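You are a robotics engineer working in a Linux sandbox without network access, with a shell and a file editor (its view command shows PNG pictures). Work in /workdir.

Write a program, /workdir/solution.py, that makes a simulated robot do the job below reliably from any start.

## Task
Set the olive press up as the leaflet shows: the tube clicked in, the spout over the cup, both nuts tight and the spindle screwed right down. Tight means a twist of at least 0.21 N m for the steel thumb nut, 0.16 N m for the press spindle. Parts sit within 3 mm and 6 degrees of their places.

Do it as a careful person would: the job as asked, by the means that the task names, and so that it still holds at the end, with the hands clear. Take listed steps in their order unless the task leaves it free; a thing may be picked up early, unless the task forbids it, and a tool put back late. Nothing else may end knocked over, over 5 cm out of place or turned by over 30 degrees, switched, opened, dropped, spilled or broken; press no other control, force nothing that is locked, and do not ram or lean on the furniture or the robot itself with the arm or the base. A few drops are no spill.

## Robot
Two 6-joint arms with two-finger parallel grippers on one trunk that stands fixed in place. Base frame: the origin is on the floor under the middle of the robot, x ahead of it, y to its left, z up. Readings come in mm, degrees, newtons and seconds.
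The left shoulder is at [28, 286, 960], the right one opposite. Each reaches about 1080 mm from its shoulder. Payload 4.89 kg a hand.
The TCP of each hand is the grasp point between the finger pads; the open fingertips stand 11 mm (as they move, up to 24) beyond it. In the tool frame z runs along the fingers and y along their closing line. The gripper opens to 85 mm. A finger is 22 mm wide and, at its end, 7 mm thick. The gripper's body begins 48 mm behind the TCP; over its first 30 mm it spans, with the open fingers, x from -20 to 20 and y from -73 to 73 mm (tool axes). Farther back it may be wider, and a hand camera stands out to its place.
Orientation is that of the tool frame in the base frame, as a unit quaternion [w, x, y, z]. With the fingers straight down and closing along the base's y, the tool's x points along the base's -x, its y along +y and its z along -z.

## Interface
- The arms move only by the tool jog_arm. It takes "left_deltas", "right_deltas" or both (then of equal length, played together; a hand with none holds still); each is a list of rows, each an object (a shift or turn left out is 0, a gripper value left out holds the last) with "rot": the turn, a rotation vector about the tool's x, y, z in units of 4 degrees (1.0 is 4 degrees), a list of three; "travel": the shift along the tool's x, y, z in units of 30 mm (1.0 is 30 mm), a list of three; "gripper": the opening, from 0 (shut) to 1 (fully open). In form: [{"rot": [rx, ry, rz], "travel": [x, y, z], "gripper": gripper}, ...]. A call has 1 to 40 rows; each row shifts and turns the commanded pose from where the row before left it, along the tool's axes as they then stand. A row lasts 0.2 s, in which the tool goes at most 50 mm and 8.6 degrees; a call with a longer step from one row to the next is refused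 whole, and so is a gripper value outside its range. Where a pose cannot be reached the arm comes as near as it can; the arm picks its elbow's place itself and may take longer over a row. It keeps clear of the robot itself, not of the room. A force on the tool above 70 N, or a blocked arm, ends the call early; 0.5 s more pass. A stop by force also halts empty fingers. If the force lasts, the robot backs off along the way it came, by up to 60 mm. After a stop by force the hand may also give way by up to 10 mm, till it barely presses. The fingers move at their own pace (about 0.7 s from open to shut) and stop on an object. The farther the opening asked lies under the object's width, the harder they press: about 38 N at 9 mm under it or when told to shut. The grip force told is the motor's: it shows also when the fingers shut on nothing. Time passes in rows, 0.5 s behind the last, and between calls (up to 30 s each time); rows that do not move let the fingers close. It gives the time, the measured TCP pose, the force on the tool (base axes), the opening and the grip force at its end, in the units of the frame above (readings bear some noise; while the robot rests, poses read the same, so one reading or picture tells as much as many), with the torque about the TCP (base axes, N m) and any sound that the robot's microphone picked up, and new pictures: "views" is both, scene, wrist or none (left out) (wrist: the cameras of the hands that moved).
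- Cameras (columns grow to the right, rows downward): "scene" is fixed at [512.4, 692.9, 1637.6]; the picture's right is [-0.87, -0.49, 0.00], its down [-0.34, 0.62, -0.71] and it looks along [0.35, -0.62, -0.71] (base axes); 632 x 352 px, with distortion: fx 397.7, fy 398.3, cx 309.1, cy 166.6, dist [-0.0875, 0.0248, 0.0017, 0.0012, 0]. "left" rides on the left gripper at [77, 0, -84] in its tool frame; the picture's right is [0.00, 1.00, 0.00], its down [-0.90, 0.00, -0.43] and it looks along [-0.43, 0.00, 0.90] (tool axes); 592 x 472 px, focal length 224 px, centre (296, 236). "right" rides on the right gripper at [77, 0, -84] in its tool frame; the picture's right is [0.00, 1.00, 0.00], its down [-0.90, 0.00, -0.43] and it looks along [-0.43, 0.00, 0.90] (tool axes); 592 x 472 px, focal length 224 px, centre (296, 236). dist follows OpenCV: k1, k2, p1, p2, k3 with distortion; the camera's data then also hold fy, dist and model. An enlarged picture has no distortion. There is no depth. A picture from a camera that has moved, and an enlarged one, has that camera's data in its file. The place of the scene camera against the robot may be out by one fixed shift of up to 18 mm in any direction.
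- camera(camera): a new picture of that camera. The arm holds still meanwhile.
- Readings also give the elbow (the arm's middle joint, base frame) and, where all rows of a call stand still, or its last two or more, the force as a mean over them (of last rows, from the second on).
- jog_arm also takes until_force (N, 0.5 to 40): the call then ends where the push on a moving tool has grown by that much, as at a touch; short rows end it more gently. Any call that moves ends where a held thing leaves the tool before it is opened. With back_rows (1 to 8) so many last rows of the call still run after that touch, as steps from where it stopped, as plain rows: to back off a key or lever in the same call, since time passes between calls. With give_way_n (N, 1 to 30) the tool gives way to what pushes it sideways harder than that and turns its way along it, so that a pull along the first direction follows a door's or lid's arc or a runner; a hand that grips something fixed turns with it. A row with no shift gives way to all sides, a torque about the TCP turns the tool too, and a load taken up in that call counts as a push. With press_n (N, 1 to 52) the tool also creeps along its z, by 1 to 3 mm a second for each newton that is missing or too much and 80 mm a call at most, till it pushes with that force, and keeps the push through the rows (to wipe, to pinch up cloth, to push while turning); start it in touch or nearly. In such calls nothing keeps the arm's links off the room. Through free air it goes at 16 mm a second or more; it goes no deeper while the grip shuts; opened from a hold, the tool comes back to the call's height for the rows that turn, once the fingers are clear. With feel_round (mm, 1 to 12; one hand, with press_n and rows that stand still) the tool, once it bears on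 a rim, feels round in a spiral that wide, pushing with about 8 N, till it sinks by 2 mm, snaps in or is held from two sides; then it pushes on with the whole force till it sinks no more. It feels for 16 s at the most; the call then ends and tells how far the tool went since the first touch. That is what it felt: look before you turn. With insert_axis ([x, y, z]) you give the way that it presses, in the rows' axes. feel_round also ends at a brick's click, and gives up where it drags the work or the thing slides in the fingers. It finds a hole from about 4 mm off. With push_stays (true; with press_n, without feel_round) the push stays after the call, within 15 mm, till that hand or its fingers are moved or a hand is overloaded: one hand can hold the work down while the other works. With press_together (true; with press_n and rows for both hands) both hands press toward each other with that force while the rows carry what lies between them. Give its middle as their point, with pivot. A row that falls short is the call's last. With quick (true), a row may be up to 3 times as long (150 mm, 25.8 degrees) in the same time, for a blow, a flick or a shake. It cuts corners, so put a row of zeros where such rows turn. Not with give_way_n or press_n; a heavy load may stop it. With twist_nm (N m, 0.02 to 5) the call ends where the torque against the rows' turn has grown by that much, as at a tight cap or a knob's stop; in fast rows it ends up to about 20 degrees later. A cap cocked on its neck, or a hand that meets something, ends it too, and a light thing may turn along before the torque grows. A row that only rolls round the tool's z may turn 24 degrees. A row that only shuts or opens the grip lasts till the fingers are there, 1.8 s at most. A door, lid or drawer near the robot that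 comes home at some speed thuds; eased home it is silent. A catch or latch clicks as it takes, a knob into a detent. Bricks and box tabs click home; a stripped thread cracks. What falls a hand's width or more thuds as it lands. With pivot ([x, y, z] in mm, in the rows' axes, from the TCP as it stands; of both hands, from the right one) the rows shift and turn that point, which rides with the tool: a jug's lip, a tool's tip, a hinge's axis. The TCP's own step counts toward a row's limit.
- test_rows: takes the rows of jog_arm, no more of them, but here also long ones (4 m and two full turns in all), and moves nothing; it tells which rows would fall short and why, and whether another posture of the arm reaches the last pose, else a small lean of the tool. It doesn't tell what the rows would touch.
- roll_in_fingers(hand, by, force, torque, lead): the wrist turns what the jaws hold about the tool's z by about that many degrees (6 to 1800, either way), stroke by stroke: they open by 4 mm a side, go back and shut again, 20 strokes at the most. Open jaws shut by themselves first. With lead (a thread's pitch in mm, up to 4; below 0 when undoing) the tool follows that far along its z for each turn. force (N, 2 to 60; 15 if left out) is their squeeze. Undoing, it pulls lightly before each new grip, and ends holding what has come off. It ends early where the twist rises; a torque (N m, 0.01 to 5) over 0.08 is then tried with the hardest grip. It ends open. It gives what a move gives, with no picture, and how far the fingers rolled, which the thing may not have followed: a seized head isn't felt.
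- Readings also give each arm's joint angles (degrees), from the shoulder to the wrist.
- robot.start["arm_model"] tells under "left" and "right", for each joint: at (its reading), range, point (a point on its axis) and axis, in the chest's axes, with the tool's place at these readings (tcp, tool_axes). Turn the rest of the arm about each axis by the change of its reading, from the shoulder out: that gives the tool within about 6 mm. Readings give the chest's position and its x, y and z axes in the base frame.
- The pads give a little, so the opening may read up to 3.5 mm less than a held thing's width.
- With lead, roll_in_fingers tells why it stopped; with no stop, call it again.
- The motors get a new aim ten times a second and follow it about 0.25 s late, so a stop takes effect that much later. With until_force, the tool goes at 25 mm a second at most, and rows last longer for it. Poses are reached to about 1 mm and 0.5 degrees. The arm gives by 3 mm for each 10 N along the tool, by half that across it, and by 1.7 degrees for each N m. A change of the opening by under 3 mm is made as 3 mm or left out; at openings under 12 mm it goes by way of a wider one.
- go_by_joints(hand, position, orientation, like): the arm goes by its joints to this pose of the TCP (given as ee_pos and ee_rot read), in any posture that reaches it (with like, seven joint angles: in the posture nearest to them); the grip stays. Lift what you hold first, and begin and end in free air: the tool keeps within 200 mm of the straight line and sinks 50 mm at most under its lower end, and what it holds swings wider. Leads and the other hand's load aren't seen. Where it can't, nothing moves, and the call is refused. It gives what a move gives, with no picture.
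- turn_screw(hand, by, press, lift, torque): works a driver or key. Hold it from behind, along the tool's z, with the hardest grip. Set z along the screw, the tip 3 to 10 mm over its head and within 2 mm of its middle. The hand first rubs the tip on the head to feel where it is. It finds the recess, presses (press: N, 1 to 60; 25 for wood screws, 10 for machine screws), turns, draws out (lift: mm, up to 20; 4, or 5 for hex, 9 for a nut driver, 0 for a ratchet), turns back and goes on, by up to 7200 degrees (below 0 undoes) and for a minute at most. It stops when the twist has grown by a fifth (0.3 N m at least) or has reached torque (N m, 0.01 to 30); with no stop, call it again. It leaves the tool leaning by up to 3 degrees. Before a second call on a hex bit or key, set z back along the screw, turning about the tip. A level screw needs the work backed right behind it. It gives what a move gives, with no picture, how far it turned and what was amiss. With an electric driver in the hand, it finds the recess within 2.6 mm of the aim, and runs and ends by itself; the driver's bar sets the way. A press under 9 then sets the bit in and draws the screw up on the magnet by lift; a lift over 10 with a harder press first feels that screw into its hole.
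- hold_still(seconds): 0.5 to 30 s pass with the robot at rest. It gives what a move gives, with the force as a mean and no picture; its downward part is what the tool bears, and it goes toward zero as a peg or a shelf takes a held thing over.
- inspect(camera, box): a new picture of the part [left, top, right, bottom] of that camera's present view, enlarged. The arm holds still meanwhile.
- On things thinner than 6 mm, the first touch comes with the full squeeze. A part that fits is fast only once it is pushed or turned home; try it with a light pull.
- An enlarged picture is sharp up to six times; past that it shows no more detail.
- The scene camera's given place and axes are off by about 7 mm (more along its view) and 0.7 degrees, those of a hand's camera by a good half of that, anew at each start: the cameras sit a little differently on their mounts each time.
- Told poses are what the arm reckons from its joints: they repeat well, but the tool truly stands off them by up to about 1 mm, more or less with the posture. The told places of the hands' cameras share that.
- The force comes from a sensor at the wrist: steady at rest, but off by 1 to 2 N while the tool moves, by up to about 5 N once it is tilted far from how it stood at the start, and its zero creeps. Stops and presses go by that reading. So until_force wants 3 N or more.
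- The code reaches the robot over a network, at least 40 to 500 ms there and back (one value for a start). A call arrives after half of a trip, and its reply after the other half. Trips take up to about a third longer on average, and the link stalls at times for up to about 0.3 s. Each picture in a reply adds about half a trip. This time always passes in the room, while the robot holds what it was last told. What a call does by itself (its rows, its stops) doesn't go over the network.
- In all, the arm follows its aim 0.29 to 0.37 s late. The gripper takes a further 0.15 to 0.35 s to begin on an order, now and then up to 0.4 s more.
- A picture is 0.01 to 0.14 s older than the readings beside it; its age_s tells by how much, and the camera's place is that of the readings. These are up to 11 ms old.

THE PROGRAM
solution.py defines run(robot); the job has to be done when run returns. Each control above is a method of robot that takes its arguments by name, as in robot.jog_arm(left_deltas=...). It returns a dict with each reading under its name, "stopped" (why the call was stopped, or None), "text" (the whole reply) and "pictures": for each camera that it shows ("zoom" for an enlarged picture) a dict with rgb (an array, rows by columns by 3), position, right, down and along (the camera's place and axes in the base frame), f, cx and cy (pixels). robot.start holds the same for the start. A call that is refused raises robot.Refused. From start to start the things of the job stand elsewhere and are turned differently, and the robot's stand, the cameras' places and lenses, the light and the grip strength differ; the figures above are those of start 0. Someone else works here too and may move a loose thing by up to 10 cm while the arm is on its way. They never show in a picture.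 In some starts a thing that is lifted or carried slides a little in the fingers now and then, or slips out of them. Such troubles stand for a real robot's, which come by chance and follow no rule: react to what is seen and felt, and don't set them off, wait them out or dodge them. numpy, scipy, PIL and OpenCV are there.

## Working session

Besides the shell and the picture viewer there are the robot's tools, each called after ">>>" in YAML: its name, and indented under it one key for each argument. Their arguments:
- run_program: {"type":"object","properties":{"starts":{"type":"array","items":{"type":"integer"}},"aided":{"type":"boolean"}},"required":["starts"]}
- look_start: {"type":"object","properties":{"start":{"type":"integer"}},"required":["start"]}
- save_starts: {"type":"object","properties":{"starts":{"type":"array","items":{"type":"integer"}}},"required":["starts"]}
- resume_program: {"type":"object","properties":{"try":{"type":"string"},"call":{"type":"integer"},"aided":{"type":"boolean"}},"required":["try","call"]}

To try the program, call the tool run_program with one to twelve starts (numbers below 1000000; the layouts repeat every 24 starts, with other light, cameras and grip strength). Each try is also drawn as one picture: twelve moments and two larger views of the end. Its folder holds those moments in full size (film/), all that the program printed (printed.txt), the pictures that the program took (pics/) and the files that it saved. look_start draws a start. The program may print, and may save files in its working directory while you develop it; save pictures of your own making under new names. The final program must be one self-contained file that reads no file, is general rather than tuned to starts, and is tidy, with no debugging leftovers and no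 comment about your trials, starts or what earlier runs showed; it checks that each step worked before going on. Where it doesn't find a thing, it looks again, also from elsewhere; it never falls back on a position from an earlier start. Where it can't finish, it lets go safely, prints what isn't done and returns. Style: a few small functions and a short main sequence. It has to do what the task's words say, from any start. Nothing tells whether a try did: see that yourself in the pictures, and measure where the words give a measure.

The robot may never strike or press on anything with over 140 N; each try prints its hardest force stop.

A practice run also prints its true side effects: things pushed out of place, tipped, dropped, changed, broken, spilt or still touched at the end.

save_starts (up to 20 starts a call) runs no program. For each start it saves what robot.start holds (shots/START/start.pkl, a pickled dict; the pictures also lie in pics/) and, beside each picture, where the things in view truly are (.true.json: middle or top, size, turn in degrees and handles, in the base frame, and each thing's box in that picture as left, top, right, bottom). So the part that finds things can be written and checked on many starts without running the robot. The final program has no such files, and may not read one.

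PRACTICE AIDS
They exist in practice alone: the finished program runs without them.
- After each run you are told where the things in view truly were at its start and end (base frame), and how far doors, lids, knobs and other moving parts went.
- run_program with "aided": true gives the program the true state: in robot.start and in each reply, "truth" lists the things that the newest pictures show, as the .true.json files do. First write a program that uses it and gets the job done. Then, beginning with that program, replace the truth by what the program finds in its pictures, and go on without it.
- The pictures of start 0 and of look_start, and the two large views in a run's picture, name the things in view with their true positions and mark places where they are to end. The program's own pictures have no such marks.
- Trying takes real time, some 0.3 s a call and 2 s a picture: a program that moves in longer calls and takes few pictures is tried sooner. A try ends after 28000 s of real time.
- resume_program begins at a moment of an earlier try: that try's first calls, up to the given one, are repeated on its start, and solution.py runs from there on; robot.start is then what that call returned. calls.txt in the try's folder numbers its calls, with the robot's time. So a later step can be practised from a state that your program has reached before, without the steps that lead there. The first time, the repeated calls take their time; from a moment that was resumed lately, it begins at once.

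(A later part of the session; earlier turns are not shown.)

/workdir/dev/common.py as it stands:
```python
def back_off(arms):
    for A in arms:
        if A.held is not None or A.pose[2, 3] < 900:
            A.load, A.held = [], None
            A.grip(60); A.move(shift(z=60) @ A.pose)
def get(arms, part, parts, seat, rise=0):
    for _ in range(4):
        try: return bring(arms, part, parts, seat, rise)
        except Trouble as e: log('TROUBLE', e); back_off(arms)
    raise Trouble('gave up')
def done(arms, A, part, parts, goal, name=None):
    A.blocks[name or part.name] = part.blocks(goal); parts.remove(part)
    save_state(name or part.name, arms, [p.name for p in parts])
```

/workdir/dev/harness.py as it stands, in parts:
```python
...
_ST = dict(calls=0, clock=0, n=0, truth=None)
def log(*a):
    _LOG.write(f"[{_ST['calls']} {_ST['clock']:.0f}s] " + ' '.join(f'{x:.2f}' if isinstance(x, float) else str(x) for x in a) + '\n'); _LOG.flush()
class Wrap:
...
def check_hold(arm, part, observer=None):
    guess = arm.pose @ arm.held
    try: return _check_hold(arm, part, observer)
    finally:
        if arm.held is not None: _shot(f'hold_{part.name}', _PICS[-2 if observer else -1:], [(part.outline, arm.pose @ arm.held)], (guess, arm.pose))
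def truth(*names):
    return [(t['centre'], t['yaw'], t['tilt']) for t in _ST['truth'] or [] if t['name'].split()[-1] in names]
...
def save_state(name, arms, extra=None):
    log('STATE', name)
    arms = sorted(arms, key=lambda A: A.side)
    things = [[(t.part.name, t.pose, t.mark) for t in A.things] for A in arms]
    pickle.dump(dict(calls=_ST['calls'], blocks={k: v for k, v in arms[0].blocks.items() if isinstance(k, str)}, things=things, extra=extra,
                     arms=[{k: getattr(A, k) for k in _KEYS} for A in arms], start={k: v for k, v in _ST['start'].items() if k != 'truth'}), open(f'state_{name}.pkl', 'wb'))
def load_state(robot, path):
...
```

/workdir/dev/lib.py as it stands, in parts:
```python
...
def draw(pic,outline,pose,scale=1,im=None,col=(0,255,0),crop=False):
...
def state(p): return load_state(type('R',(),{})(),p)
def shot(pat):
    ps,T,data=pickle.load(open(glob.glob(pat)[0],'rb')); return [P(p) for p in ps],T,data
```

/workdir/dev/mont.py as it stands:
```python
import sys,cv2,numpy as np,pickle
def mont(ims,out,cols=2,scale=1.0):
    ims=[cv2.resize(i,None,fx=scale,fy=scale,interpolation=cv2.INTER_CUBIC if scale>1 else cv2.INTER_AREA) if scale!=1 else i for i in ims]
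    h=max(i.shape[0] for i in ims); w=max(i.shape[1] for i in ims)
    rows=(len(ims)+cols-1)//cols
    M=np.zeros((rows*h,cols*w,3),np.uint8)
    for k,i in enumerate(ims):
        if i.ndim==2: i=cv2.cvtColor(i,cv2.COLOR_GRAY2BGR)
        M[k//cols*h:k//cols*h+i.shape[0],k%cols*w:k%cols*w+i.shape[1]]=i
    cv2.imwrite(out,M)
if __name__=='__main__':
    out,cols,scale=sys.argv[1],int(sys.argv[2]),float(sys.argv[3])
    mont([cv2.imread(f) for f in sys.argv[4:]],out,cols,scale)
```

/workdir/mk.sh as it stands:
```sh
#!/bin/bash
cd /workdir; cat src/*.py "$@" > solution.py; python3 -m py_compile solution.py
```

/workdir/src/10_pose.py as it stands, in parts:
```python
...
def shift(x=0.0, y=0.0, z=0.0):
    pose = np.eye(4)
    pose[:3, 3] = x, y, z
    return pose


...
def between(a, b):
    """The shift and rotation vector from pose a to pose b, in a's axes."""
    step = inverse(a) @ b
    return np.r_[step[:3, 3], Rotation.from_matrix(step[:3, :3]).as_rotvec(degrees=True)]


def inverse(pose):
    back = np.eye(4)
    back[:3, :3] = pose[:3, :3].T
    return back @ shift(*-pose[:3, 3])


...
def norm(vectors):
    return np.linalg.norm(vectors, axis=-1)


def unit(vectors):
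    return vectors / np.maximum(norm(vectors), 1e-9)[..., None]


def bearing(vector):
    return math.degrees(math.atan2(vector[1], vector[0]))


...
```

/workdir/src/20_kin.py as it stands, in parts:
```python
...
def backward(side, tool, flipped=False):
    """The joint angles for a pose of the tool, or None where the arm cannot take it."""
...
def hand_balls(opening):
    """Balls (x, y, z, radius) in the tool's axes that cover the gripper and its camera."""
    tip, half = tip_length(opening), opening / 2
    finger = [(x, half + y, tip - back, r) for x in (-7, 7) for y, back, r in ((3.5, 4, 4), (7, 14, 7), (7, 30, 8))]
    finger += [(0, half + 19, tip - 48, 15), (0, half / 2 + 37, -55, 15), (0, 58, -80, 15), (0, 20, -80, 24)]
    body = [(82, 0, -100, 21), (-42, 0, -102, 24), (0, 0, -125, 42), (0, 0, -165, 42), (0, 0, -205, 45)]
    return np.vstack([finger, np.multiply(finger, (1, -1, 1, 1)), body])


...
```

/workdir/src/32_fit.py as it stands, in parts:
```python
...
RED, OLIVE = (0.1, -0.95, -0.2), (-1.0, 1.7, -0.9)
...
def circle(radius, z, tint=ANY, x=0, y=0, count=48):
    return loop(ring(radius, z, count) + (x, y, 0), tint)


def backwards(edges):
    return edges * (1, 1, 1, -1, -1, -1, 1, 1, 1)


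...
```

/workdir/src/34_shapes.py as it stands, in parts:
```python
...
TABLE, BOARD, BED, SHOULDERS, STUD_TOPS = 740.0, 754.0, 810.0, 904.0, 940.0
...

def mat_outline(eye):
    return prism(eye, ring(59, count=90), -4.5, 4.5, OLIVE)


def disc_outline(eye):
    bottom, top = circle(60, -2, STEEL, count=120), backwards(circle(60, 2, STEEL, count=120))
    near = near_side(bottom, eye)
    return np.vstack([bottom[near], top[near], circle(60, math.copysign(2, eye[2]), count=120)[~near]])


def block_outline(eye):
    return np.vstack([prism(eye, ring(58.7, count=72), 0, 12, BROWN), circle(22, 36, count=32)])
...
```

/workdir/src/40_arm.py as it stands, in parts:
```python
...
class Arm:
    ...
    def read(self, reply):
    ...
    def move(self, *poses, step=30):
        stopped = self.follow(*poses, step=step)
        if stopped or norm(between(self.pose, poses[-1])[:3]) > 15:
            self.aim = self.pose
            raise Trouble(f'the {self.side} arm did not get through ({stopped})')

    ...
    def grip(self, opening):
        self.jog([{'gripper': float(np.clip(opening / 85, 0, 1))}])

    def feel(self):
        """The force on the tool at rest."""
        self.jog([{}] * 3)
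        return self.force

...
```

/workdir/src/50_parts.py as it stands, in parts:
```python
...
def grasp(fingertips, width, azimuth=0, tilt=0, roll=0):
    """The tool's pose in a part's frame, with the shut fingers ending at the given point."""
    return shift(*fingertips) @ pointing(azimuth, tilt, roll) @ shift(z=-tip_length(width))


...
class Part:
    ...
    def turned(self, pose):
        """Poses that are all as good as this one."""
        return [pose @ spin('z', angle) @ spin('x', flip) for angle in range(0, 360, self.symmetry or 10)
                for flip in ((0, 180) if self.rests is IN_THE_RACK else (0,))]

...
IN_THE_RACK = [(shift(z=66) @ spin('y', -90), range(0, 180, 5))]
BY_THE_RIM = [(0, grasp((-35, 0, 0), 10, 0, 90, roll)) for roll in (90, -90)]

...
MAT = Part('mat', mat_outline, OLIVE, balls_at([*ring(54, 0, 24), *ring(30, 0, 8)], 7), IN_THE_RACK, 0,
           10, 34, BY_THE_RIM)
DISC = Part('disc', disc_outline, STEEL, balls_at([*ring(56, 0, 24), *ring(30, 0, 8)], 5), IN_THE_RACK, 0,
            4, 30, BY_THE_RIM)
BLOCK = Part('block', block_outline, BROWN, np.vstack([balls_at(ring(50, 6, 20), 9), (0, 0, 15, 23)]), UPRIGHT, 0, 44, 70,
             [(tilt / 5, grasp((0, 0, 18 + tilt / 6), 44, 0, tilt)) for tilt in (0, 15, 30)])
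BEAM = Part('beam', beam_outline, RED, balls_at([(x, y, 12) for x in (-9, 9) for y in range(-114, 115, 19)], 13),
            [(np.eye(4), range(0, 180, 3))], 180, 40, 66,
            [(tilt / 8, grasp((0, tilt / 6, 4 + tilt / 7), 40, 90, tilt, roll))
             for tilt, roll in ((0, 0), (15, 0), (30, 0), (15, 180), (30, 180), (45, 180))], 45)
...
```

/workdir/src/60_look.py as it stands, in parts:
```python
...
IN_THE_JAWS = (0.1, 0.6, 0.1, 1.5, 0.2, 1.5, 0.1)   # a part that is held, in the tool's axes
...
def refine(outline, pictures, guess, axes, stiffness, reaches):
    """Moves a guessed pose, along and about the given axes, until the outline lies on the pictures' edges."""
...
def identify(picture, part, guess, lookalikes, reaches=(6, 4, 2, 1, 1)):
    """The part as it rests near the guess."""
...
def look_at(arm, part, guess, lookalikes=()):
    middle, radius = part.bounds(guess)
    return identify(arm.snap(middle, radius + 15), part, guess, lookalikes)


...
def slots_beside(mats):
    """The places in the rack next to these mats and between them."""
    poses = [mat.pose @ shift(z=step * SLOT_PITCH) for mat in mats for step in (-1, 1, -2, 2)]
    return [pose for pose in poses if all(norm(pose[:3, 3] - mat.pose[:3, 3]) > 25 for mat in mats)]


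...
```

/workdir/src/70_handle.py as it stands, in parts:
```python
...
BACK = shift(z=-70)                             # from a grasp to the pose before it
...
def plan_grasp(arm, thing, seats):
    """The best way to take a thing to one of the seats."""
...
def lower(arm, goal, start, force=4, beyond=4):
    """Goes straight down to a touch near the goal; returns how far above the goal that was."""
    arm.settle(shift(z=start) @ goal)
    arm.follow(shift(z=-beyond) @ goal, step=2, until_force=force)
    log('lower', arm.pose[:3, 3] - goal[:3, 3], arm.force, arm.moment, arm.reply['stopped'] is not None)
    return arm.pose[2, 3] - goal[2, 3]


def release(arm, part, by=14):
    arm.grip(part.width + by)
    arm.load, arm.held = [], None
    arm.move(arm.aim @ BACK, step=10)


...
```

View /tmp/o.jpg

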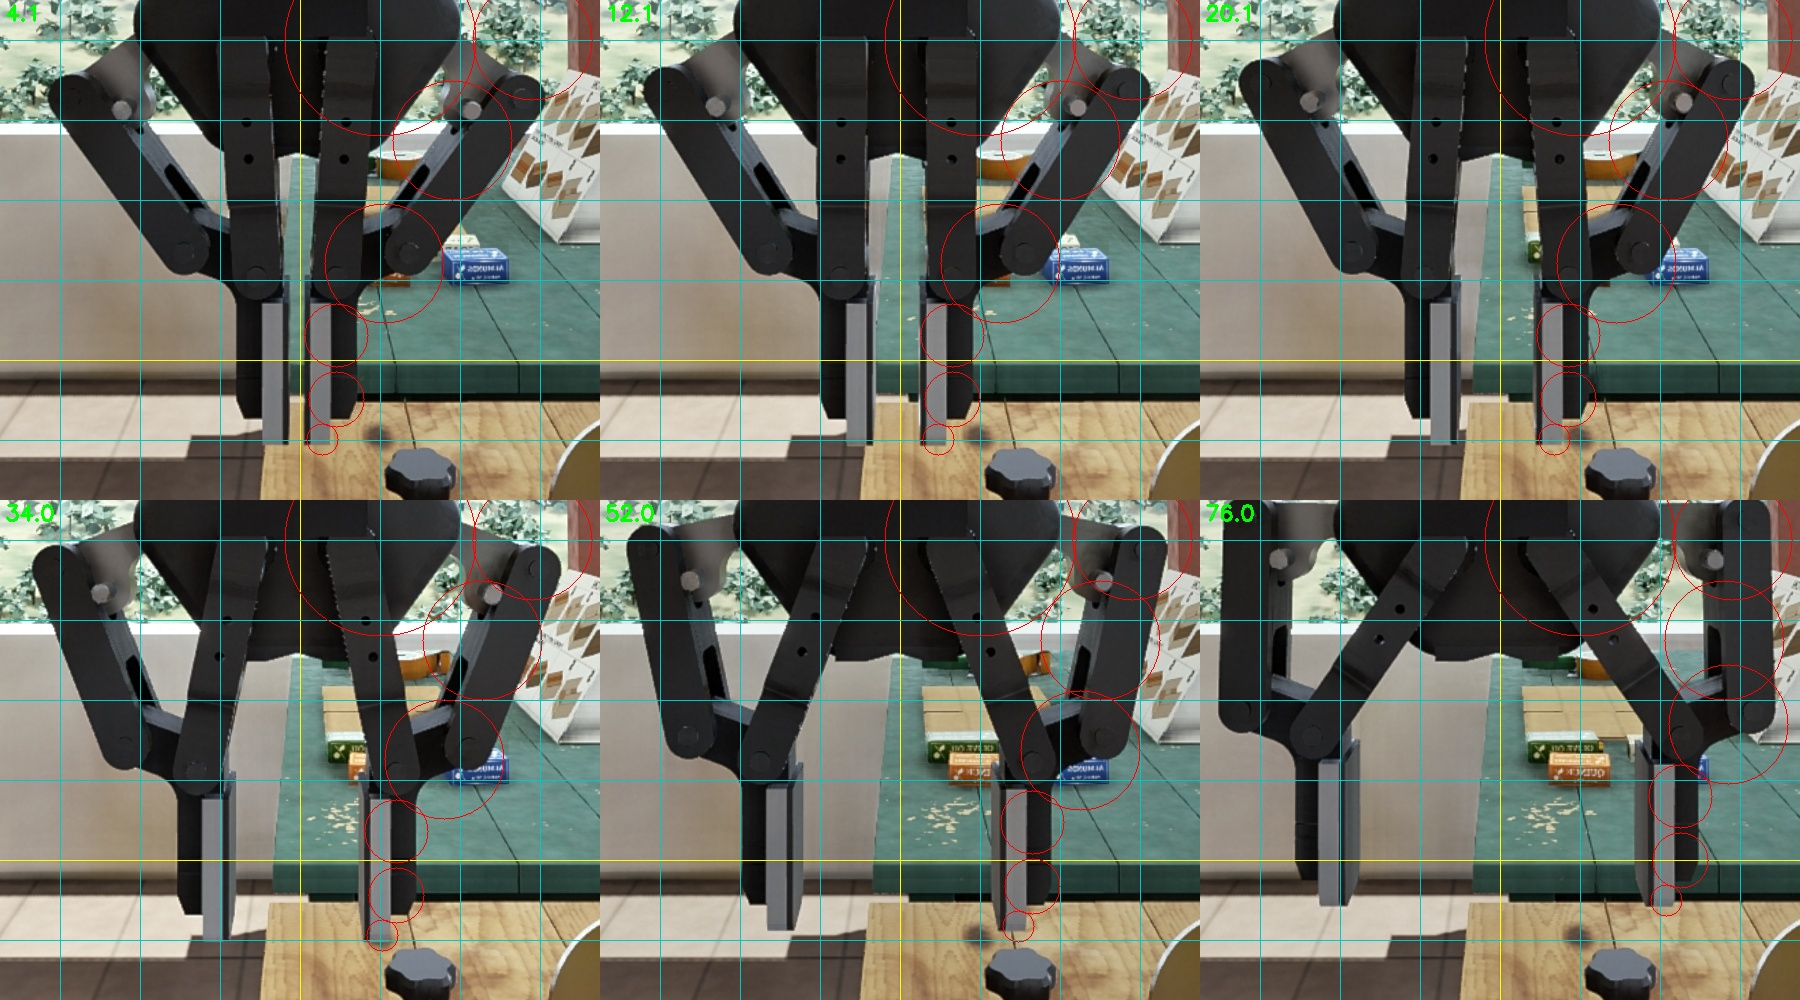

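```bash
cd /workdir && python3 - <<'E'
s=open('src/20_kin.py').read()
a=s.index("    finger = [(x, half + y"); b=s.index("    body = [")
s=s[:a]+'''    profile = (3.5, 4, 4), (6.5, 13, 6.5), (6.5, 29, 6.5), (9, 46, 9), (25, 50, 8)
    finger = [(x, half + y, tip - back, r) for x in (-7, 7) for y, back, r in profile]
    finger += [(0, half / 2 + 40, tip / 2 - 60, 14), (0, 58, -74, 15), (0, 20, -76, 24)]
'''+s[b:]
open('src/20_kin.py','w').write(s)
s=open('src/50_parts.py').read()
s=s.replace("grasp((-35, 0, 0), 10","grasp((-40, 0, 0), 10")
open('src/50_parts.py','w').write(s)
E
cat > /tmp/a.py <<'E'
exec(open('/workdir/dev/lib.py').read())
L,R,_=state('runs/018_start0/state_tube.pkl')
for t in R.things:
    if t.part in (MAT,DISC):
        plan=plan_grasp(R,t,t.part.turned(R.press@shift(z=860)))
        print(t.pose[:3,3], plan and (plan.ease,plan.flipped,*(backward('right', T @ plan.hold, plan.flipped).round() for T in (plan.here, plan.seat)), (plan.seat@plan.hold)[:3,2],(plan.here@plan.hold)[:3,2]))
E
python3 /tmp/a.py
cat > dev/t7.py <<'E'
def run(robot):
    robot = Wrap(robot)
    L, R, names = load_state(robot, '/workdir/runs/018_start0/state_tube.pkl'); arms = (R, L)
    parts = [globals()[n.upper()] for n in names]
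    top = 814
    for k, part in enumerate((MAT, MAT, DISC, MAT, MAT)):
        z = max(860, top + 25)
        A, goal = get(arms, part, parts, shift(z=z))
        check_hold(A, part, A.other)
        save_state(f'over_layer{k}', arms, goal)
        tool = goal @ inverse(A.held)
        lower(A, tool, 890 - z, beyond=0)
        check_hold(A, part, A.other)
        release(A, part, 8)
        log('layer', k, truth(part.name, 'pan'))
        top += part.width
        done(arms, A, part, parts, A.press @ shift(z=top - 7), f'layer{k}')
E
./mk.sh dev/harness.py dev/common.py dev/t7.py; tail -15 runs/018_start0/calls.txt | head -4
```

```text
[ 885.11 -403.22  806.  ] (np.float64(66.40225049540282), True, array([ -6.,  46.,  72., -13., -97.,   6.]), array([ 14.,  47.,  92.,  48., -84., -90.]), array([0.94, 0.34, 0.  ]), array([ 0.74, -0.19, -0.64]))
[ 898.28 -350.77  806.  ] (np.float64(59.89487009642386), True, array([  -1.,   55.,   50.,  -36., -100.,   12.]), array([ 14.,  47.,  92.,  48., -84.,  90.]), array([0.94, 0.34, 0.  ]), array([ 0.62, -0.18, -0.77]))
[ 926.64 -252.69  806.  ] (np.float64(66.89236746725558), True, array([  10.,   51.,   73.,   13., -112.,    8.]), array([ 14.,  47.,  92.,  48., -84.,  90.]), array([0.94, 0.34, 0.  ]), array([ 0.91, -0.22, -0.34]))
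[ 910.94 -303.97  806.  ] (np.float64(59.76409158665295), True, array([  2.,  58.,  45., -39., -99.,  11.]), array([ 14.,  47.,  92.,  48., -84., -90.]), array([0.94, 0.34, 0.  ]), array([ 0.63, -0.14, -0.77]))
[ 871.01 -453.06  806.  ] (np.float64(71.78612136694665), True, array([-11.,  56.,  45., -49., -93.,   5.]), array([  8.,  47.,  92.,  48., -68., -90.]), array([0.87, 0.5 , 0.  ]), array([ 0.48, -0.14, -0.87]))
135 292.7 s jog_arm
136 296.0 s jog_arm
137 300.2 s jog_arm
138 301.5 s jog_arm
```

>>> resume_program:
  try: "018_start0"
  call: 135
  aided: true

```text
start 0: the program crashed; ended at 732 s after 175 calls; force stops 0; side effects: none; picture: runs/020_start0/film.png
truly, at the start (base frame, mm): blue tasting cup middle [898.0, 396.0, 763.0], turned -112.0 degrees; spouted oil pan middle [830.0, 234.0, 752.0], turned -97.0 degrees; woven press mat middle [927.0, -250.0, 806.0], turned -16.0 degrees; woven press mat middle [913.0, -300.0, 806.0], turned -16.0 degrees; steel press disc middle [871.0, -450.0, 806.0], turned -16.0 degrees; woven press mat middle [899.0, -350.0, 806.0], turned -16.0 degrees; woven press mat middle [885.0, -400.0, 806.0], turned -16.0 degrees; wooden pressure block middle [708.0, -277.0, 758.0], turned -121.0 degrees; red cross beam middle [1030.0, 297.0, 752.0], turned 66.0 degrees; centre tube middle [692.0, 248.0, 751.0], turned 73.0 degrees; steel thumb nut middle [656.0, -437.0, 748.0], turned -103.0 degrees; steel thumb nut middle [723.0, -400.0, 748.0], turned -131.0 degrees; press spindle middle [727.0, -472.0, 781.0], turned -97.0 degrees
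truly, at the end (base frame, mm): blue tasting cup middle [754.0, -50.0, 777.0], turned -122.0 degrees; spouted oil pan middle [857.0, -51.0, 822.0], turned -90.0 degrees; woven press mat middle [927.0, -250.0, 808.0], turned -16.0 degrees; woven press mat middle [913.0, -300.0, 808.0], turned -16.0 degrees; steel press disc middle [871.0, -450.0, 808.0], turned -16.0 degrees; woven press mat middle [870.0, -51.0, 829.0], turned -4.0 degrees; woven press mat middle [870.0, -51.0, 819.0], turned -3.0 degrees; wooden pressure block middle [708.0, -277.0, 758.0], turned -121.0 degrees; red cross beam middle [1030.0, 297.0, 752.0], turned 66.0 degrees; centre tube middle [871.0, -51.0, 846.0], turned 155.0 degrees; steel thumb nut middle [656.0, -437.0, 748.0], turned -103.0 degrees; steel thumb nut middle [723.0, -400.0, 748.0], turned -131.0 degrees; press spindle middle [727.0, -472.0, 781.0], turned -97.0 degrees; spindle block middle [727.0, -472.0, 755.0], turned -97.0 degrees; mat rack middle [899.0, -350.0, 761.0], turned -106.0 degrees
Traceback (most recent call last):
  File "solution.py", line 1076, in run
    A, goal = get(arms, part, parts, shift(z=z))
              ~~~^^^^^^^^^^^^^^^^^^^^^^^^^^^^^^^
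  File "solution.py", line 1065, in get
    raise Trouble('gave up')
<run_path>.Trouble: gave up
```

```bash
cd /workdir && grep -v round runs/020*/log.txt | cut -c1-330
```

```text
[135 295s] TROUBLE the left arm did not get through (None)
[140 301s] closer mat [ 882.66 -402.34  806.  ] 0.6439403
[140 301s] plan mat 66.74 [ -6.  51.  58. -32. -96.   7.] [ 14.  47.  92.  48. -84. -90.]
[146 320s] seen mat [-0.48 -0.58 -2.73  0.07 -0.06 -0.  ] 0.755523
[153 330s] there [-0.47 -0.57 -0.31  0.21 -0.18 -0.  ] 0.69818085
[155 333s] grip mat 10.00 37.90 [ 0.   1.1 -0.3] [ 0.15 -0.18  0.04]
[157 336s] lifted 10.00 [ 0.5 -0.3 -1. ] [ 0.05 -0.07  0.01]
[162 347s] hold mat [-4.27  0.82  2.93  0.09  4.99  0.23] 0.45
[162 347s] STATE over_layer0
[168 359s] lower [-0.46 -0.14 -0.04] [-0.4 -0.7 -2.2] [ 0.17 -0.35  0.14] False
[170 359s] hold mat [-0.23 -0.11 -1.7   0.15  1.03  0.06] 0.61
[172 363s] layer 0 [([857.0, -51.0, 822.0], -90.0, 0), ([927.0, -250.0, 808.0], -16.0, 90), ([913.0, -300.0, 808.0], -16.0, 90), ([899.0, -350.0, 806.0], -16.0, 90), ([869.0, -51.0, 819.0], -3.0, 0)]
[172 363s] STATE layer0
[179 378s] closer mat [ 897.9  -352.37  806.  ] 0.4052249
[179 378s] plan mat 65.83 [ -2.  54.  52. -35. -98.  10.] [ 14.  47.  92.  48. -84. -90.]
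[185 396s] seen mat [-1.81 -2.16 -2.74  0.38 -0.32 -0.  ] 0.71645546
[192 407s] there [-0.28 -0.34 -0.32  0.65 -0.55 -0.  ] 0.7044777
[194 410s] grip mat 10.00 37.90 [-0.2 -0.3  0.1] [ 0.08 -0.1   0.06]
[196 413s] lifted 10.00 [ 0.  -0.2 -0.8] [ 0.04 -0.1   0.03]
[201 424s] hold mat [-0.14  0.44  1.62  0.19  3.3  -0.03] 0.56
[201 424s] STATE over_layer1
[206 434s] lower [ 0.27  0.4  -0.18] [-0.8 -0.4 -2.4] [ 0.17 -0.38  0.11] False
[208 434s] hold mat [ 0.29 -0.15  0.12 -0.   -1.85  0.19] 0.59
[210 437s] layer 1 [([857.0, -51.0, 822.0], -90.0, 0), ([927.0, -250.0, 808.0], -16.0, 90), ([913.0, -300.0, 808.0], -16.0, 90), ([870.0, -51.0, 829.0], -4.0, 0), ([870.0, -51.0, 819.0], -3.0, 0)]
[210 437s] STATE layer1
[237 514s] TROUBLE the disc was not found
[261 587s] TROUBLE the disc was not found
[285 658s] TROUBLE the disc was not found
[309 732s] TROUBLE the disc was not found
```

```bash
cd /workdir && python3 dev/mont.py /tmp/o.jpg 2 0.75 runs/020_start0/f016*hold*.jpg runs/020_start0/f0170*hold*.jpg runs/020_start0/f020*hold*.jpg && python3 dev/mont.py /tmp/p.jpg 3 0.75 runs/020_start0/f01{40,46,53,79,85,92}*look*.jpg && python3 dev/mont.py /tmp/q.jpg 1 1 /tmp/o.jpg /tmp/p.jpg
```

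```text
(no output)
```

View /tmp/q.jpg

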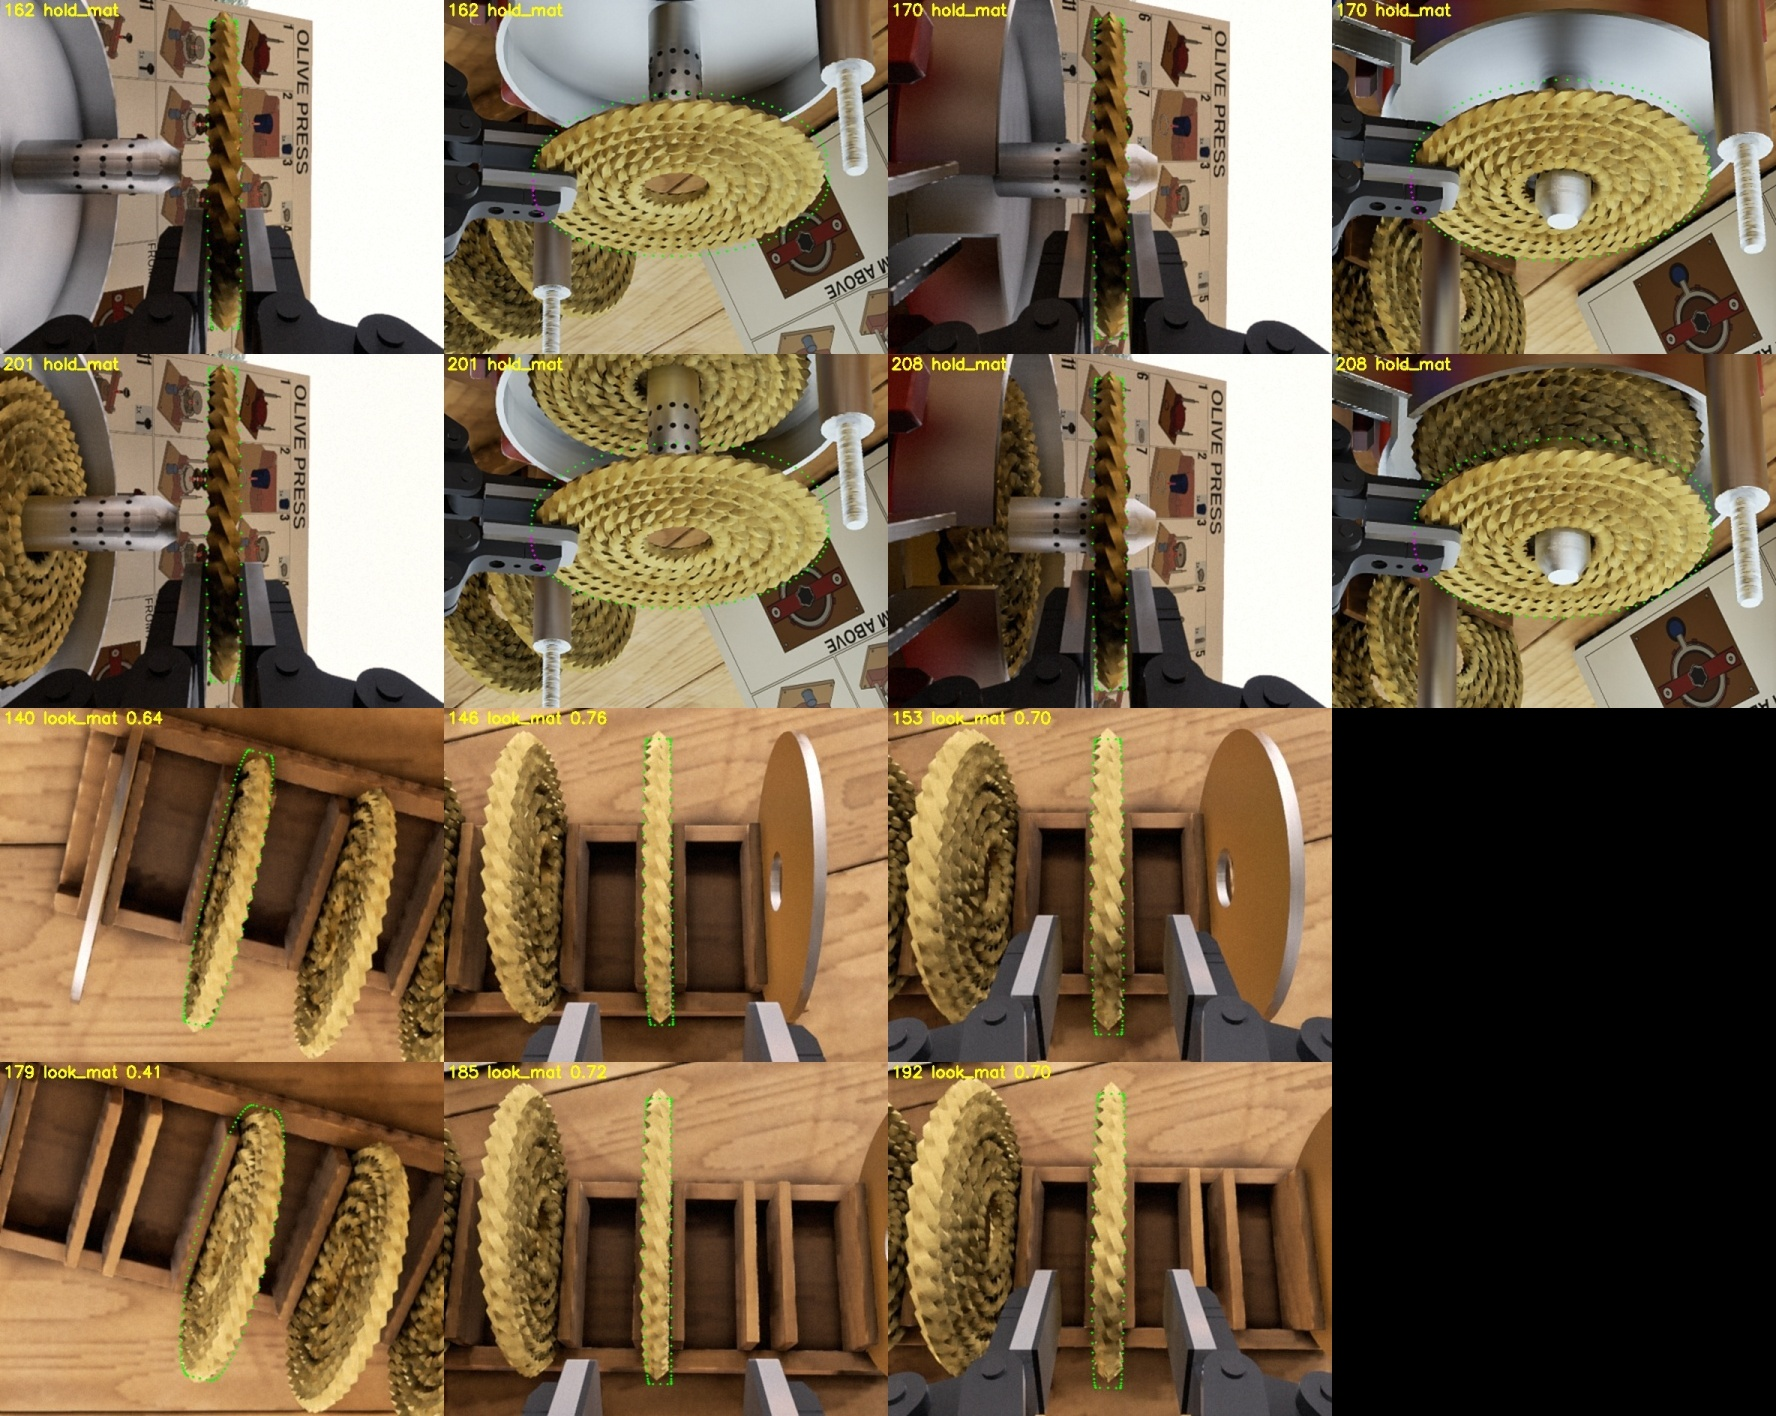

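```bash
cd /workdir && python3 - <<'E'
s=open('src/34_shapes.py').read()
a=s.index("def mat_outline"); b=s.index("def disc_outline")
s=s[:a]+'''def mat_outline(eye):
    """The silhouette of its outermost coil of rope."""
    coil = circle(55, 0, OLIVE, count=90)
    edges = np.vstack([coil, backwards(coil)])
    outward = np.zeros((len(edges), 3))
    for _ in range(2):
        outward = 4.2 * unit(np.cross(edges[:, 3:6], eye - edges[:, :3] - outward))
    return np.c_[edges[:, :3] + outward, edges[:, 3:]][np.sum(outward * edges[:, :3], axis=1) > 0]


'''+s[b:]
open('src/34_shapes.py','w').write(s)
s=open('src/60_look.py').read()
s=s.replace("for step in (-1, 1, -2, 2)]\n    return [pose for pose in poses if all(norm(pose[:3, 3] - mat.pose[:3, 3]) > 25 for mat in mats)]",
"for step in (-1, 1, -2, 2, -3, 3)]\n    taken = [mat.pose for mat in mats]\n    return [pose for n, pose in enumerate(poses) if all(norm((pose - other)[:3, 3]) > 25 for other in taken + poses[:n])]")
open('src/60_look.py','w').write(s)
E
cat > /tmp/a.py <<'E'
exec(open('/workdir/dev/lib.py').read())
ims=[]
for n in (140,146,153,179,185,192):
    ps,T,g=shot(f'runs/020_start0/f{n:04d}_look*.pkl'); p=ps[0]
    t=identify(p,MAT,g,()); print(n,t.pose[:3,3],bearing(t.pose[:,2]),t.mark); ims.append(draw(p,mat_outline,t.pose))
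for n in (162,170,201):
    ps,T,(g,tool)=shot(f'runs/020_start0/f{n:04d}_hold*.pkl'); axes=tool@shift(z=15)
    f,sh=refine(mat_outline,ps,g,axes,IN_THE_JAWS,(14,7,4,2,1,1)); print(n,f[:3,3],(f-g)[:3,3],sh); ims.append(draw(ps[1],mat_outline,f))
mont(ims,'/tmp/o.jpg',3,.7)
E
python3 /tmp/a.py
cat > dev/t7.py <<'E'
def run(robot):
    robot = Wrap(robot)
    L, R, names = load_state(robot, '/workdir/runs/020_start0/state_layer1.pkl'); arms = (R, L)
    parts = [globals()[n.upper()] for n in names]
    top = 834
    for k, part in enumerate((DISC, MAT, MAT), 2):
        z = max(860, top + 25)
        A, goal = get(arms, part, parts, shift(z=z))
        check_hold(A, part, A.other)
        save_state(f'over_layer{k}', arms, goal)
        tool = goal @ inverse(A.held)
        lower(A, tool, 890 - z, beyond=0)
        check_hold(A, part, A.other)
        release(A, part, 8)
        log('layer', k, truth(part.name, 'pan', 'tube'))
        top += part.width
        done(arms, A, part, parts, A.press @ shift(z=top - 7), f'layer{k}')
    part = BLOCK
    A, goal = get(arms, part, parts, shift(z=top))
    check_hold(A, part, A.other)
    save_state('over_block', arms, goal)
    lower(A, goal @ inverse(A.held), 24)
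    release(A, part)
    t = look_at(A, part, goal); log('placed', between(goal, t.pose), t.mark, truth(part.name, 'mat', 'disc', 'pan', 'tube'))
    done(arms, A, part, parts, goal)
    part = BEAM
    A, goal = get(arms, part, parts, shift(z=SHOULDERS))
    check_hold(A, part, A.other)
    save_state('over_beam', arms, goal)
E
./mk.sh dev/harness.py dev/common.py dev/t7.py
```

```text
140 [ 885.78 -402.45  806.  ] -106.43388071572336 0.7906612
146 [ 897.08 -403.72  806.  ] -104.60268754406319 0.4240458
153 [ 885.61 -399.99  806.  ] -106.16336548241593 0.78439754
179 [ 902.3  -351.37  806.  ] -106.44607767133994 0.33055967
185 [ 899.3  -350.21  806.  ] -104.91019586890813 0.65757716
192 [ 899.56 -350.15  806.  ] -105.54005194472019 0.77549607
162 [871.3  -53.15 895.04] [ 1.77 -0.59  0.62] 0.8366013071895425
170 [868.62 -53.78 859.28] [-0.58 -2.11 -0.3 ] 0.8562091503267973
201 [871.79 -51.91 895.55] [ 2.52 -0.01  0.18] 0.7712418300653595
```

>>> resume_program:
  try: "020_start0"
  call: 210
  aided: true

```text
start 0: the program crashed; ended at 787 s after 171 calls; force stops 0; side effects: none; picture: runs/021_start0/film.png
truly, at the start (base frame, mm): blue tasting cup middle [898.0, 396.0, 763.0], turned -112.0 degrees; spouted oil pan middle [830.0, 234.0, 752.0], turned -97.0 degrees; woven press mat middle [927.0, -250.0, 806.0], turned -16.0 degrees; woven press mat middle [913.0, -300.0, 806.0], turned -16.0 degrees; steel press disc middle [871.0, -450.0, 806.0], turned -16.0 degrees; woven press mat middle [899.0, -350.0, 806.0], turned -16.0 degrees; woven press mat middle [885.0, -400.0, 806.0], turned -16.0 degrees; wooden pressure block middle [708.0, -277.0, 758.0], turned -121.0 degrees; red cross beam middle [1030.0, 297.0, 752.0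], turned 66.0 degrees; centre tube middle [692.0, 248.0, 751.0], turned 73.0 degrees; steel thumb nut middle [656.0, -437.0, 748.0], turned -103.0 degrees; steel thumb nut middle [723.0, -400.0, 748.0], turned -131.0 degrees; press spindle middle [727.0, -472.0, 781.0], turned -97.0 degrees
truly, at the end (base frame, mm): blue tasting cup middle [754.0, -50.0, 777.0], turned -122.0 degrees; spouted oil pan middle [855.0, -52.0, 822.0], turned -87.0 degrees; woven press mat middle [869.0, -52.0, 853.0], turned 75.0 degrees; woven press mat middle [869.0, -52.0, 843.0], turned 63.0 degrees; steel press disc middle [868.0, -52.0, 836.0], turned -16.0 degrees; woven press mat middle [871.0, -53.0, 829.0], turned 37.0 degrees; woven press mat middle [869.0, -52.0, 819.0], turned 0.0 degrees; wooden pressure block middle [871.0, -51.0, 876.0], turned -109.0 degrees; red cross beam middle [1030.0, 297.0, 752.0], turned 66.0 degrees; centre tube middle [870.0, -51.0, 846.0], turned -172.0 degrees; press spindle middle [727.0, -472.0, 781.0], turned -97.0 degrees; spindle block middle [727.0, -472.0, 755.0], turned -97.0 degrees; mat rack middle [894.0, -353.0, 761.0], turned -103.0 degrees
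Traceback (most recent call last):
  File "solution.py", line 1102, in run
    A, goal = get(arms, part, parts, shift(z=SHOULDERS))
              ~~~^^^^^^^^^^^^^^^^^^^^^^^^^^^^^^^^^^^^^^^
  File "solution.py", line 1072, in get
    raise Trouble('gave up')
<run_path>.Trouble: gave up
```

```bash
cd /workdir && grep -v round runs/021*/log.txt | cut -c1-330; sed -n 208,212p runs/020_start0/calls.txt
```

```text
[211 441s] TROUBLE the right arm did not get through (None)
[227 484s] closer disc [ 872.39 -455.19  806.  ] 0.4034224
[227 484s] plan disc 78.89 [-10.  41.  86.   7. -95.   3.] [  8.  47.  92.  48. -68. -90.]
[233 501s] seen disc [-2.46 -1.42 -3.21 -2.3   3.99 -0.08] 0.15330064
[240 512s] there [-0.05 -0.03 -2.45  1.58 -2.71 -0.04] 0.3485288
[242 515s] grip disc 4.10 35.10 [ 0.3 -0.1  0.5] [ 0.04 -0.2  -0.08]
[244 518s] lifted 4.10 [-0.3  0.1 -3.9] [ 0.04 -0.1   0.01]
[248 527s] hold disc [-0.63  0.73 -0.83  0.75 -3.33  0.43] 0.64
[248 527s] STATE over_layer2
[254 538s] lower [-0.25 -0.26 -0.03] [-0.8 -0.4 -4.7] [ 0.09 -0.16  0.06] False
[256 538s] hold disc [-3.36  0.59  0.4   0.15 -1.34  0.1 ] 0.67
[258 542s] layer 2 [([855.0, -52.0, 822.0], -87.0, 0), ([867.0, -53.0, 836.0], -16.0, 0), ([868.0, -53.0, 847.0], -177.0, 5)]
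[258 542s] STATE layer2
[266 560s] closer mat [ 908.98 -302.77  806.  ] 0.5306298
[266 560s] plan mat 70.75 [   4.   52.   60.  -20. -104.   12.] [  8.  46.  92.  48. -68.  90.]
[272 581s] seen mat [-6.73  5.65  1.41 -1.39 -1.66  0.02] 0.62687767
[279 592s] there [ 7.27 -6.11 -0.54  0.01  0.02  0.  ] 0.7456611
[281 595s] grip mat 10.00 38.20 [-0.1 -0.4  0.1] [ 0.08 -0.08  0.07]
[283 598s] lifted 10.00 [ 0.4 -0.2 -1. ] [ 0.03 -0.11  0.04]
[287 605s] hold mat [ 5.07 -0.22  3.51 -0.09  0.64  0.44] 0.82
[287 605s] STATE over_layer3
[293 616s] lower [ 0.47 -0.68  0.09] [-0.5 -0.6 -1. ] [ 0.1  -0.17  0.11] False
[295 616s] hold mat [-0.09 -0.04 -0.12 -0.07 -0.01  0.09] 0.81
[297 620s] layer 3 [([855.0, -52.0, 822.0], -87.0, 0), ([917.0, -251.0, 808.0], -13.0, 90), ([868.0, -53.0, 843.0], 63.0, 180), ([871.0, -53.0, 829.0], 37.0, 0), ([869.0, -52.0, 819.0], 0.0, 0), ([869.0, -52.0, 846.0], -177.0, 2)]
[297 620s] STATE layer3
[305 638s] closer mat [ 918.76 -252.09  806.  ] 0.55413723
[305 638s] plan mat 70.72 [  10.   50.   75.   14. -112.    8.] [ 14.  45.  92.  47. -84.  90.]
[311 656s] seen mat [-7.26 -2.64 -1.95 -0.46  1.26 -0.01] 0.7065813
[316 664s] there [ 8.25  3.    0.34 -0.2   0.55 -0.  ] 0.6477302
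[318 667s] grip mat 10.00 37.90 [-1.  -0.5 -0.8] [ 0.06 -0.25  0.13]
[320 670s] lifted 10.00 [ 0.1 -0.6 -0.5] [ 0.08 -0.13  0.11]
[324 678s] hold mat [ 3.96 -0.09  5.14  0.02  0.79  0.01] 0.77
[324 678s] STATE over_layer4
[327 683s] lower [0.41 0.17 0.09] [-0.4 -0.6 -1.7] [ 0.13 -0.3   0.09] False
[329 683s] hold mat [-0.77 -0.08 -0.35 -0.03  0.57  0.09] 0.73
[331 687s] layer 4 [([855.0, -52.0, 822.0], -87.0, 0), ([868.0, -52.0, 853.0], 75.0, 180), ([868.0, -53.0, 843.0], 63.0, 180), ([871.0, -53.0, 829.0], 37.0, 0), ([869.0, -52.0, 819.0], 0.0, 0), ([870.0, -52.0, 846.0], -176.0, 0)]
[331 687s] STATE layer4
[339 703s] closer block [ 708.62 -280.5   740.  ] 0.7480922
[339 703s] plan block 101.21 [  1.  36. 107. 158.  90.   1.] [ 15.  53.  54. 121.  89.  -4.]
[343 713s] seen block [-2.81  2.74 -0.    0.   -0.   -0.  ] 0.7624854
[350 723s] there [ 0.09 -0.02 -0.    0.   -0.   -0.  ] 0.6469377
[352 726s] grip block 46.80 38.10 [-0.7  0.   1.1] [ 0.   -0.11  0.03]
[354 729s] lifted 46.80 [-0.5 -0.3 -1.6] [ 0.06 -0.12  0.03]
[358 735s] hold block [ 0.73  0.88  0.79 -1.57 -1.64 -6.28] 0.65
[358 735s] STATE over_block
[363 745s] lower [ 0.22  0.19 -0.04] [ 0.  -0.1 -0.7] [ 0.04 -0.01  0.03] True
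[366 748s] placed [-2.  -0.5  0.   0.   0.   0. ] 0.52985466 [([855.0, -52.0, 822.0], -87.0, 0), ([869.0, -52.0, 853.0], 75.0, 180), ([869.0, -52.0, 843.0], 63.0, 180), ([868.0, -52.0, 836.0], -16.0, 0), ([871.0, -53.0, 829.0], 37.0, 0), ([869.0, -52.0, 819.0], 0.0, 0), ([871.0, -51.0, 876.0], -109.0, 0), ([870.0, -51.0, 846.0],
[366 748s] STATE block
[371 757s] closer beam [1028.74  296.91  740.  ] 0.8008299
[371 757s] TROUBLE no way to take the beam
[375 766s] closer beam [1028.9   296.76  740.  ] 0.80497926
[375 766s] TROUBLE no way to take the beam
[378 773s] closer beam [1028.88  296.73  740.  ] 0.80912864
[378 773s] TROUBLE no way to take the beam
[381 781s] closer beam [1028.87  296.74  740.  ] 0.80912864
[381 781s] TROUBLE no way to take the beam
208 433.6 s inspect
209 433.8 s inspect
210 435.3 s jog_arm
211 437.4 s jog_arm
212 441.4 s jog_arm
```

```bash
cd /workdir && python3 - <<'E'
s=open('dev/harness.py').read()
s=s.replace("pickle.dump(dict(calls=_ST['calls'], blocks","pickle.dump(dict(calls=_ST['calls'], clock=_ST['clock'], blocks")
open('dev/harness.py','w').write(s)
E
sed -n 131,136p runs/018_start0/calls.txt
cat > dev/t7.py <<'E'
def run(robot):
    robot = Wrap(robot)
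    L, R, names = load_state(robot, '/workdir/runs/018_start0/state_tube.pkl'); arms = (R, L)
    A = L
    tr = lambda: truth('tube', 'pan')
    A.grip(50)
    tool = A.press @ shift(z=814) @ grasp((0, 0, 40), 22, -15, 25)
    A.move(tool @ BACK); A.move(tool, step=8); A.grip(10)
    log([t for t in _ST['truth'] if 'tube' in t['name']])
    def lift():
        for z in (0, 3, 6, 9, 6, 3, 0):
            A.move(shift(z=z) @ tool); log(z, A.feel(), tr())
    lift()
    A.grip(30)
    for y in (5, 7, 9, 11, 13, 0):
        A.move(tool @ shift(y=y)); log('side', y, A.feel(), tr())
    A.grip(10); lift()
    A.grip(40); A.move(tool @ BACK)
E
./mk.sh dev/harness.py dev/common.py dev/t7.py; python3 dev/mont.py /tmp/o.jpg 3 0.7 runs/021_start0/f*look_disc.jpg runs/021_start0/f*hold_disc.jpg runs/021_start0/f*hold_block.jpg
```

```text
131 288.0 s jog_arm
132 288.9 s jog_arm
133 289.8 s jog_arm
134 291.0 s jog_arm
135 292.7 s jog_arm
136 296.0 s jog_arm
```

>>> resume_program:
  try: "018_start0"
  call: 134
  aided: true

```text
start 0: the program crashed; ended at 295 s after 2 calls; force stops 0; side effects: none; picture: runs/022_start0/film.png
truly, at the start (base frame, mm): blue tasting cup middle [898.0, 396.0, 763.0], turned -112.0 degrees; spouted oil pan middle [830.0, 234.0, 752.0], turned -97.0 degrees; woven press mat middle [927.0, -250.0, 806.0], turned -16.0 degrees; woven press mat middle [913.0, -300.0, 806.0], turned -16.0 degrees; steel press disc middle [871.0, -450.0, 806.0], turned -16.0 degrees; woven press mat middle [899.0, -350.0, 806.0], turned -16.0 degrees; woven press mat middle [885.0, -400.0, 806.0], turned -16.0 degrees; wooden pressure block middle [708.0, -277.0, 758.0], turned -121.0 degrees; red cross beam middle [1030.0, 297.0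, 752.0], turned 66.0 degrees; centre tube middle [692.0, 248.0, 751.0], turned 73.0 degrees; steel thumb nut middle [656.0, -437.0, 748.0], turned -103.0 degrees; steel thumb nut middle [723.0, -400.0, 748.0], turned -131.0 degrees; press spindle middle [727.0, -472.0, 781.0], turned -97.0 degrees
truly, at the end (base frame, mm): blue tasting cup middle [754.0, -50.0, 777.0], turned -122.0 degrees; spouted oil pan middle [855.0, -50.0, 822.0], turned -90.0 degrees; woven press mat middle [927.0, -250.0, 806.0], turned -16.0 degrees; woven press mat middle [913.0, -300.0, 806.0], turned -16.0 degrees; steel press disc middle [871.0, -450.0, 806.0], turned -16.0 degrees; woven press mat middle [899.0, -350.0, 806.0], turned -16.0 degrees; woven press mat middle [885.0, -400.0, 806.0], turned -16.0 degrees; wooden pressure block middle [708.0, -277.0, 758.0], turned -121.0 degrees; red cross beam middle [1030.0, 297.0, 752.0], turned 66.0 degrees; centre tube middle [870.0, -50.0, 845.0], turned 147.0 degrees; steel thumb nut middle [656.0, -437.0, 748.0], turned -103.0 degrees; press spindle middle [727.0, -472.0, 781.0], turned -97.0 degrees; leaflet middle [1163.0, -114.0, 873.0], turned -93.0 degrees; mat rack middle [899.0, -350.0, 761.0], turned -106.0 degrees; spindle block middle [727.0, -472.0, 755.0], turned -97.0 degrees
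Traceback (most recent call last):
  File "solution.py", line 1083, in run
    A.move(tool @ BACK); A.move(tool, step=8); A.grip(10)
    ~~~~~~^^^^^^^^^^^^^
  File "solution.py", line 529, in move
    raise Trouble(f'the {self.side} arm did not get through ({stopped})')
<run_path>.Trouble: the left arm did not get through (None)
```

```bash
cd /workdir && grep -v round runs/022*/log.txt | cut -c1-430
```

```text
(no output)
```

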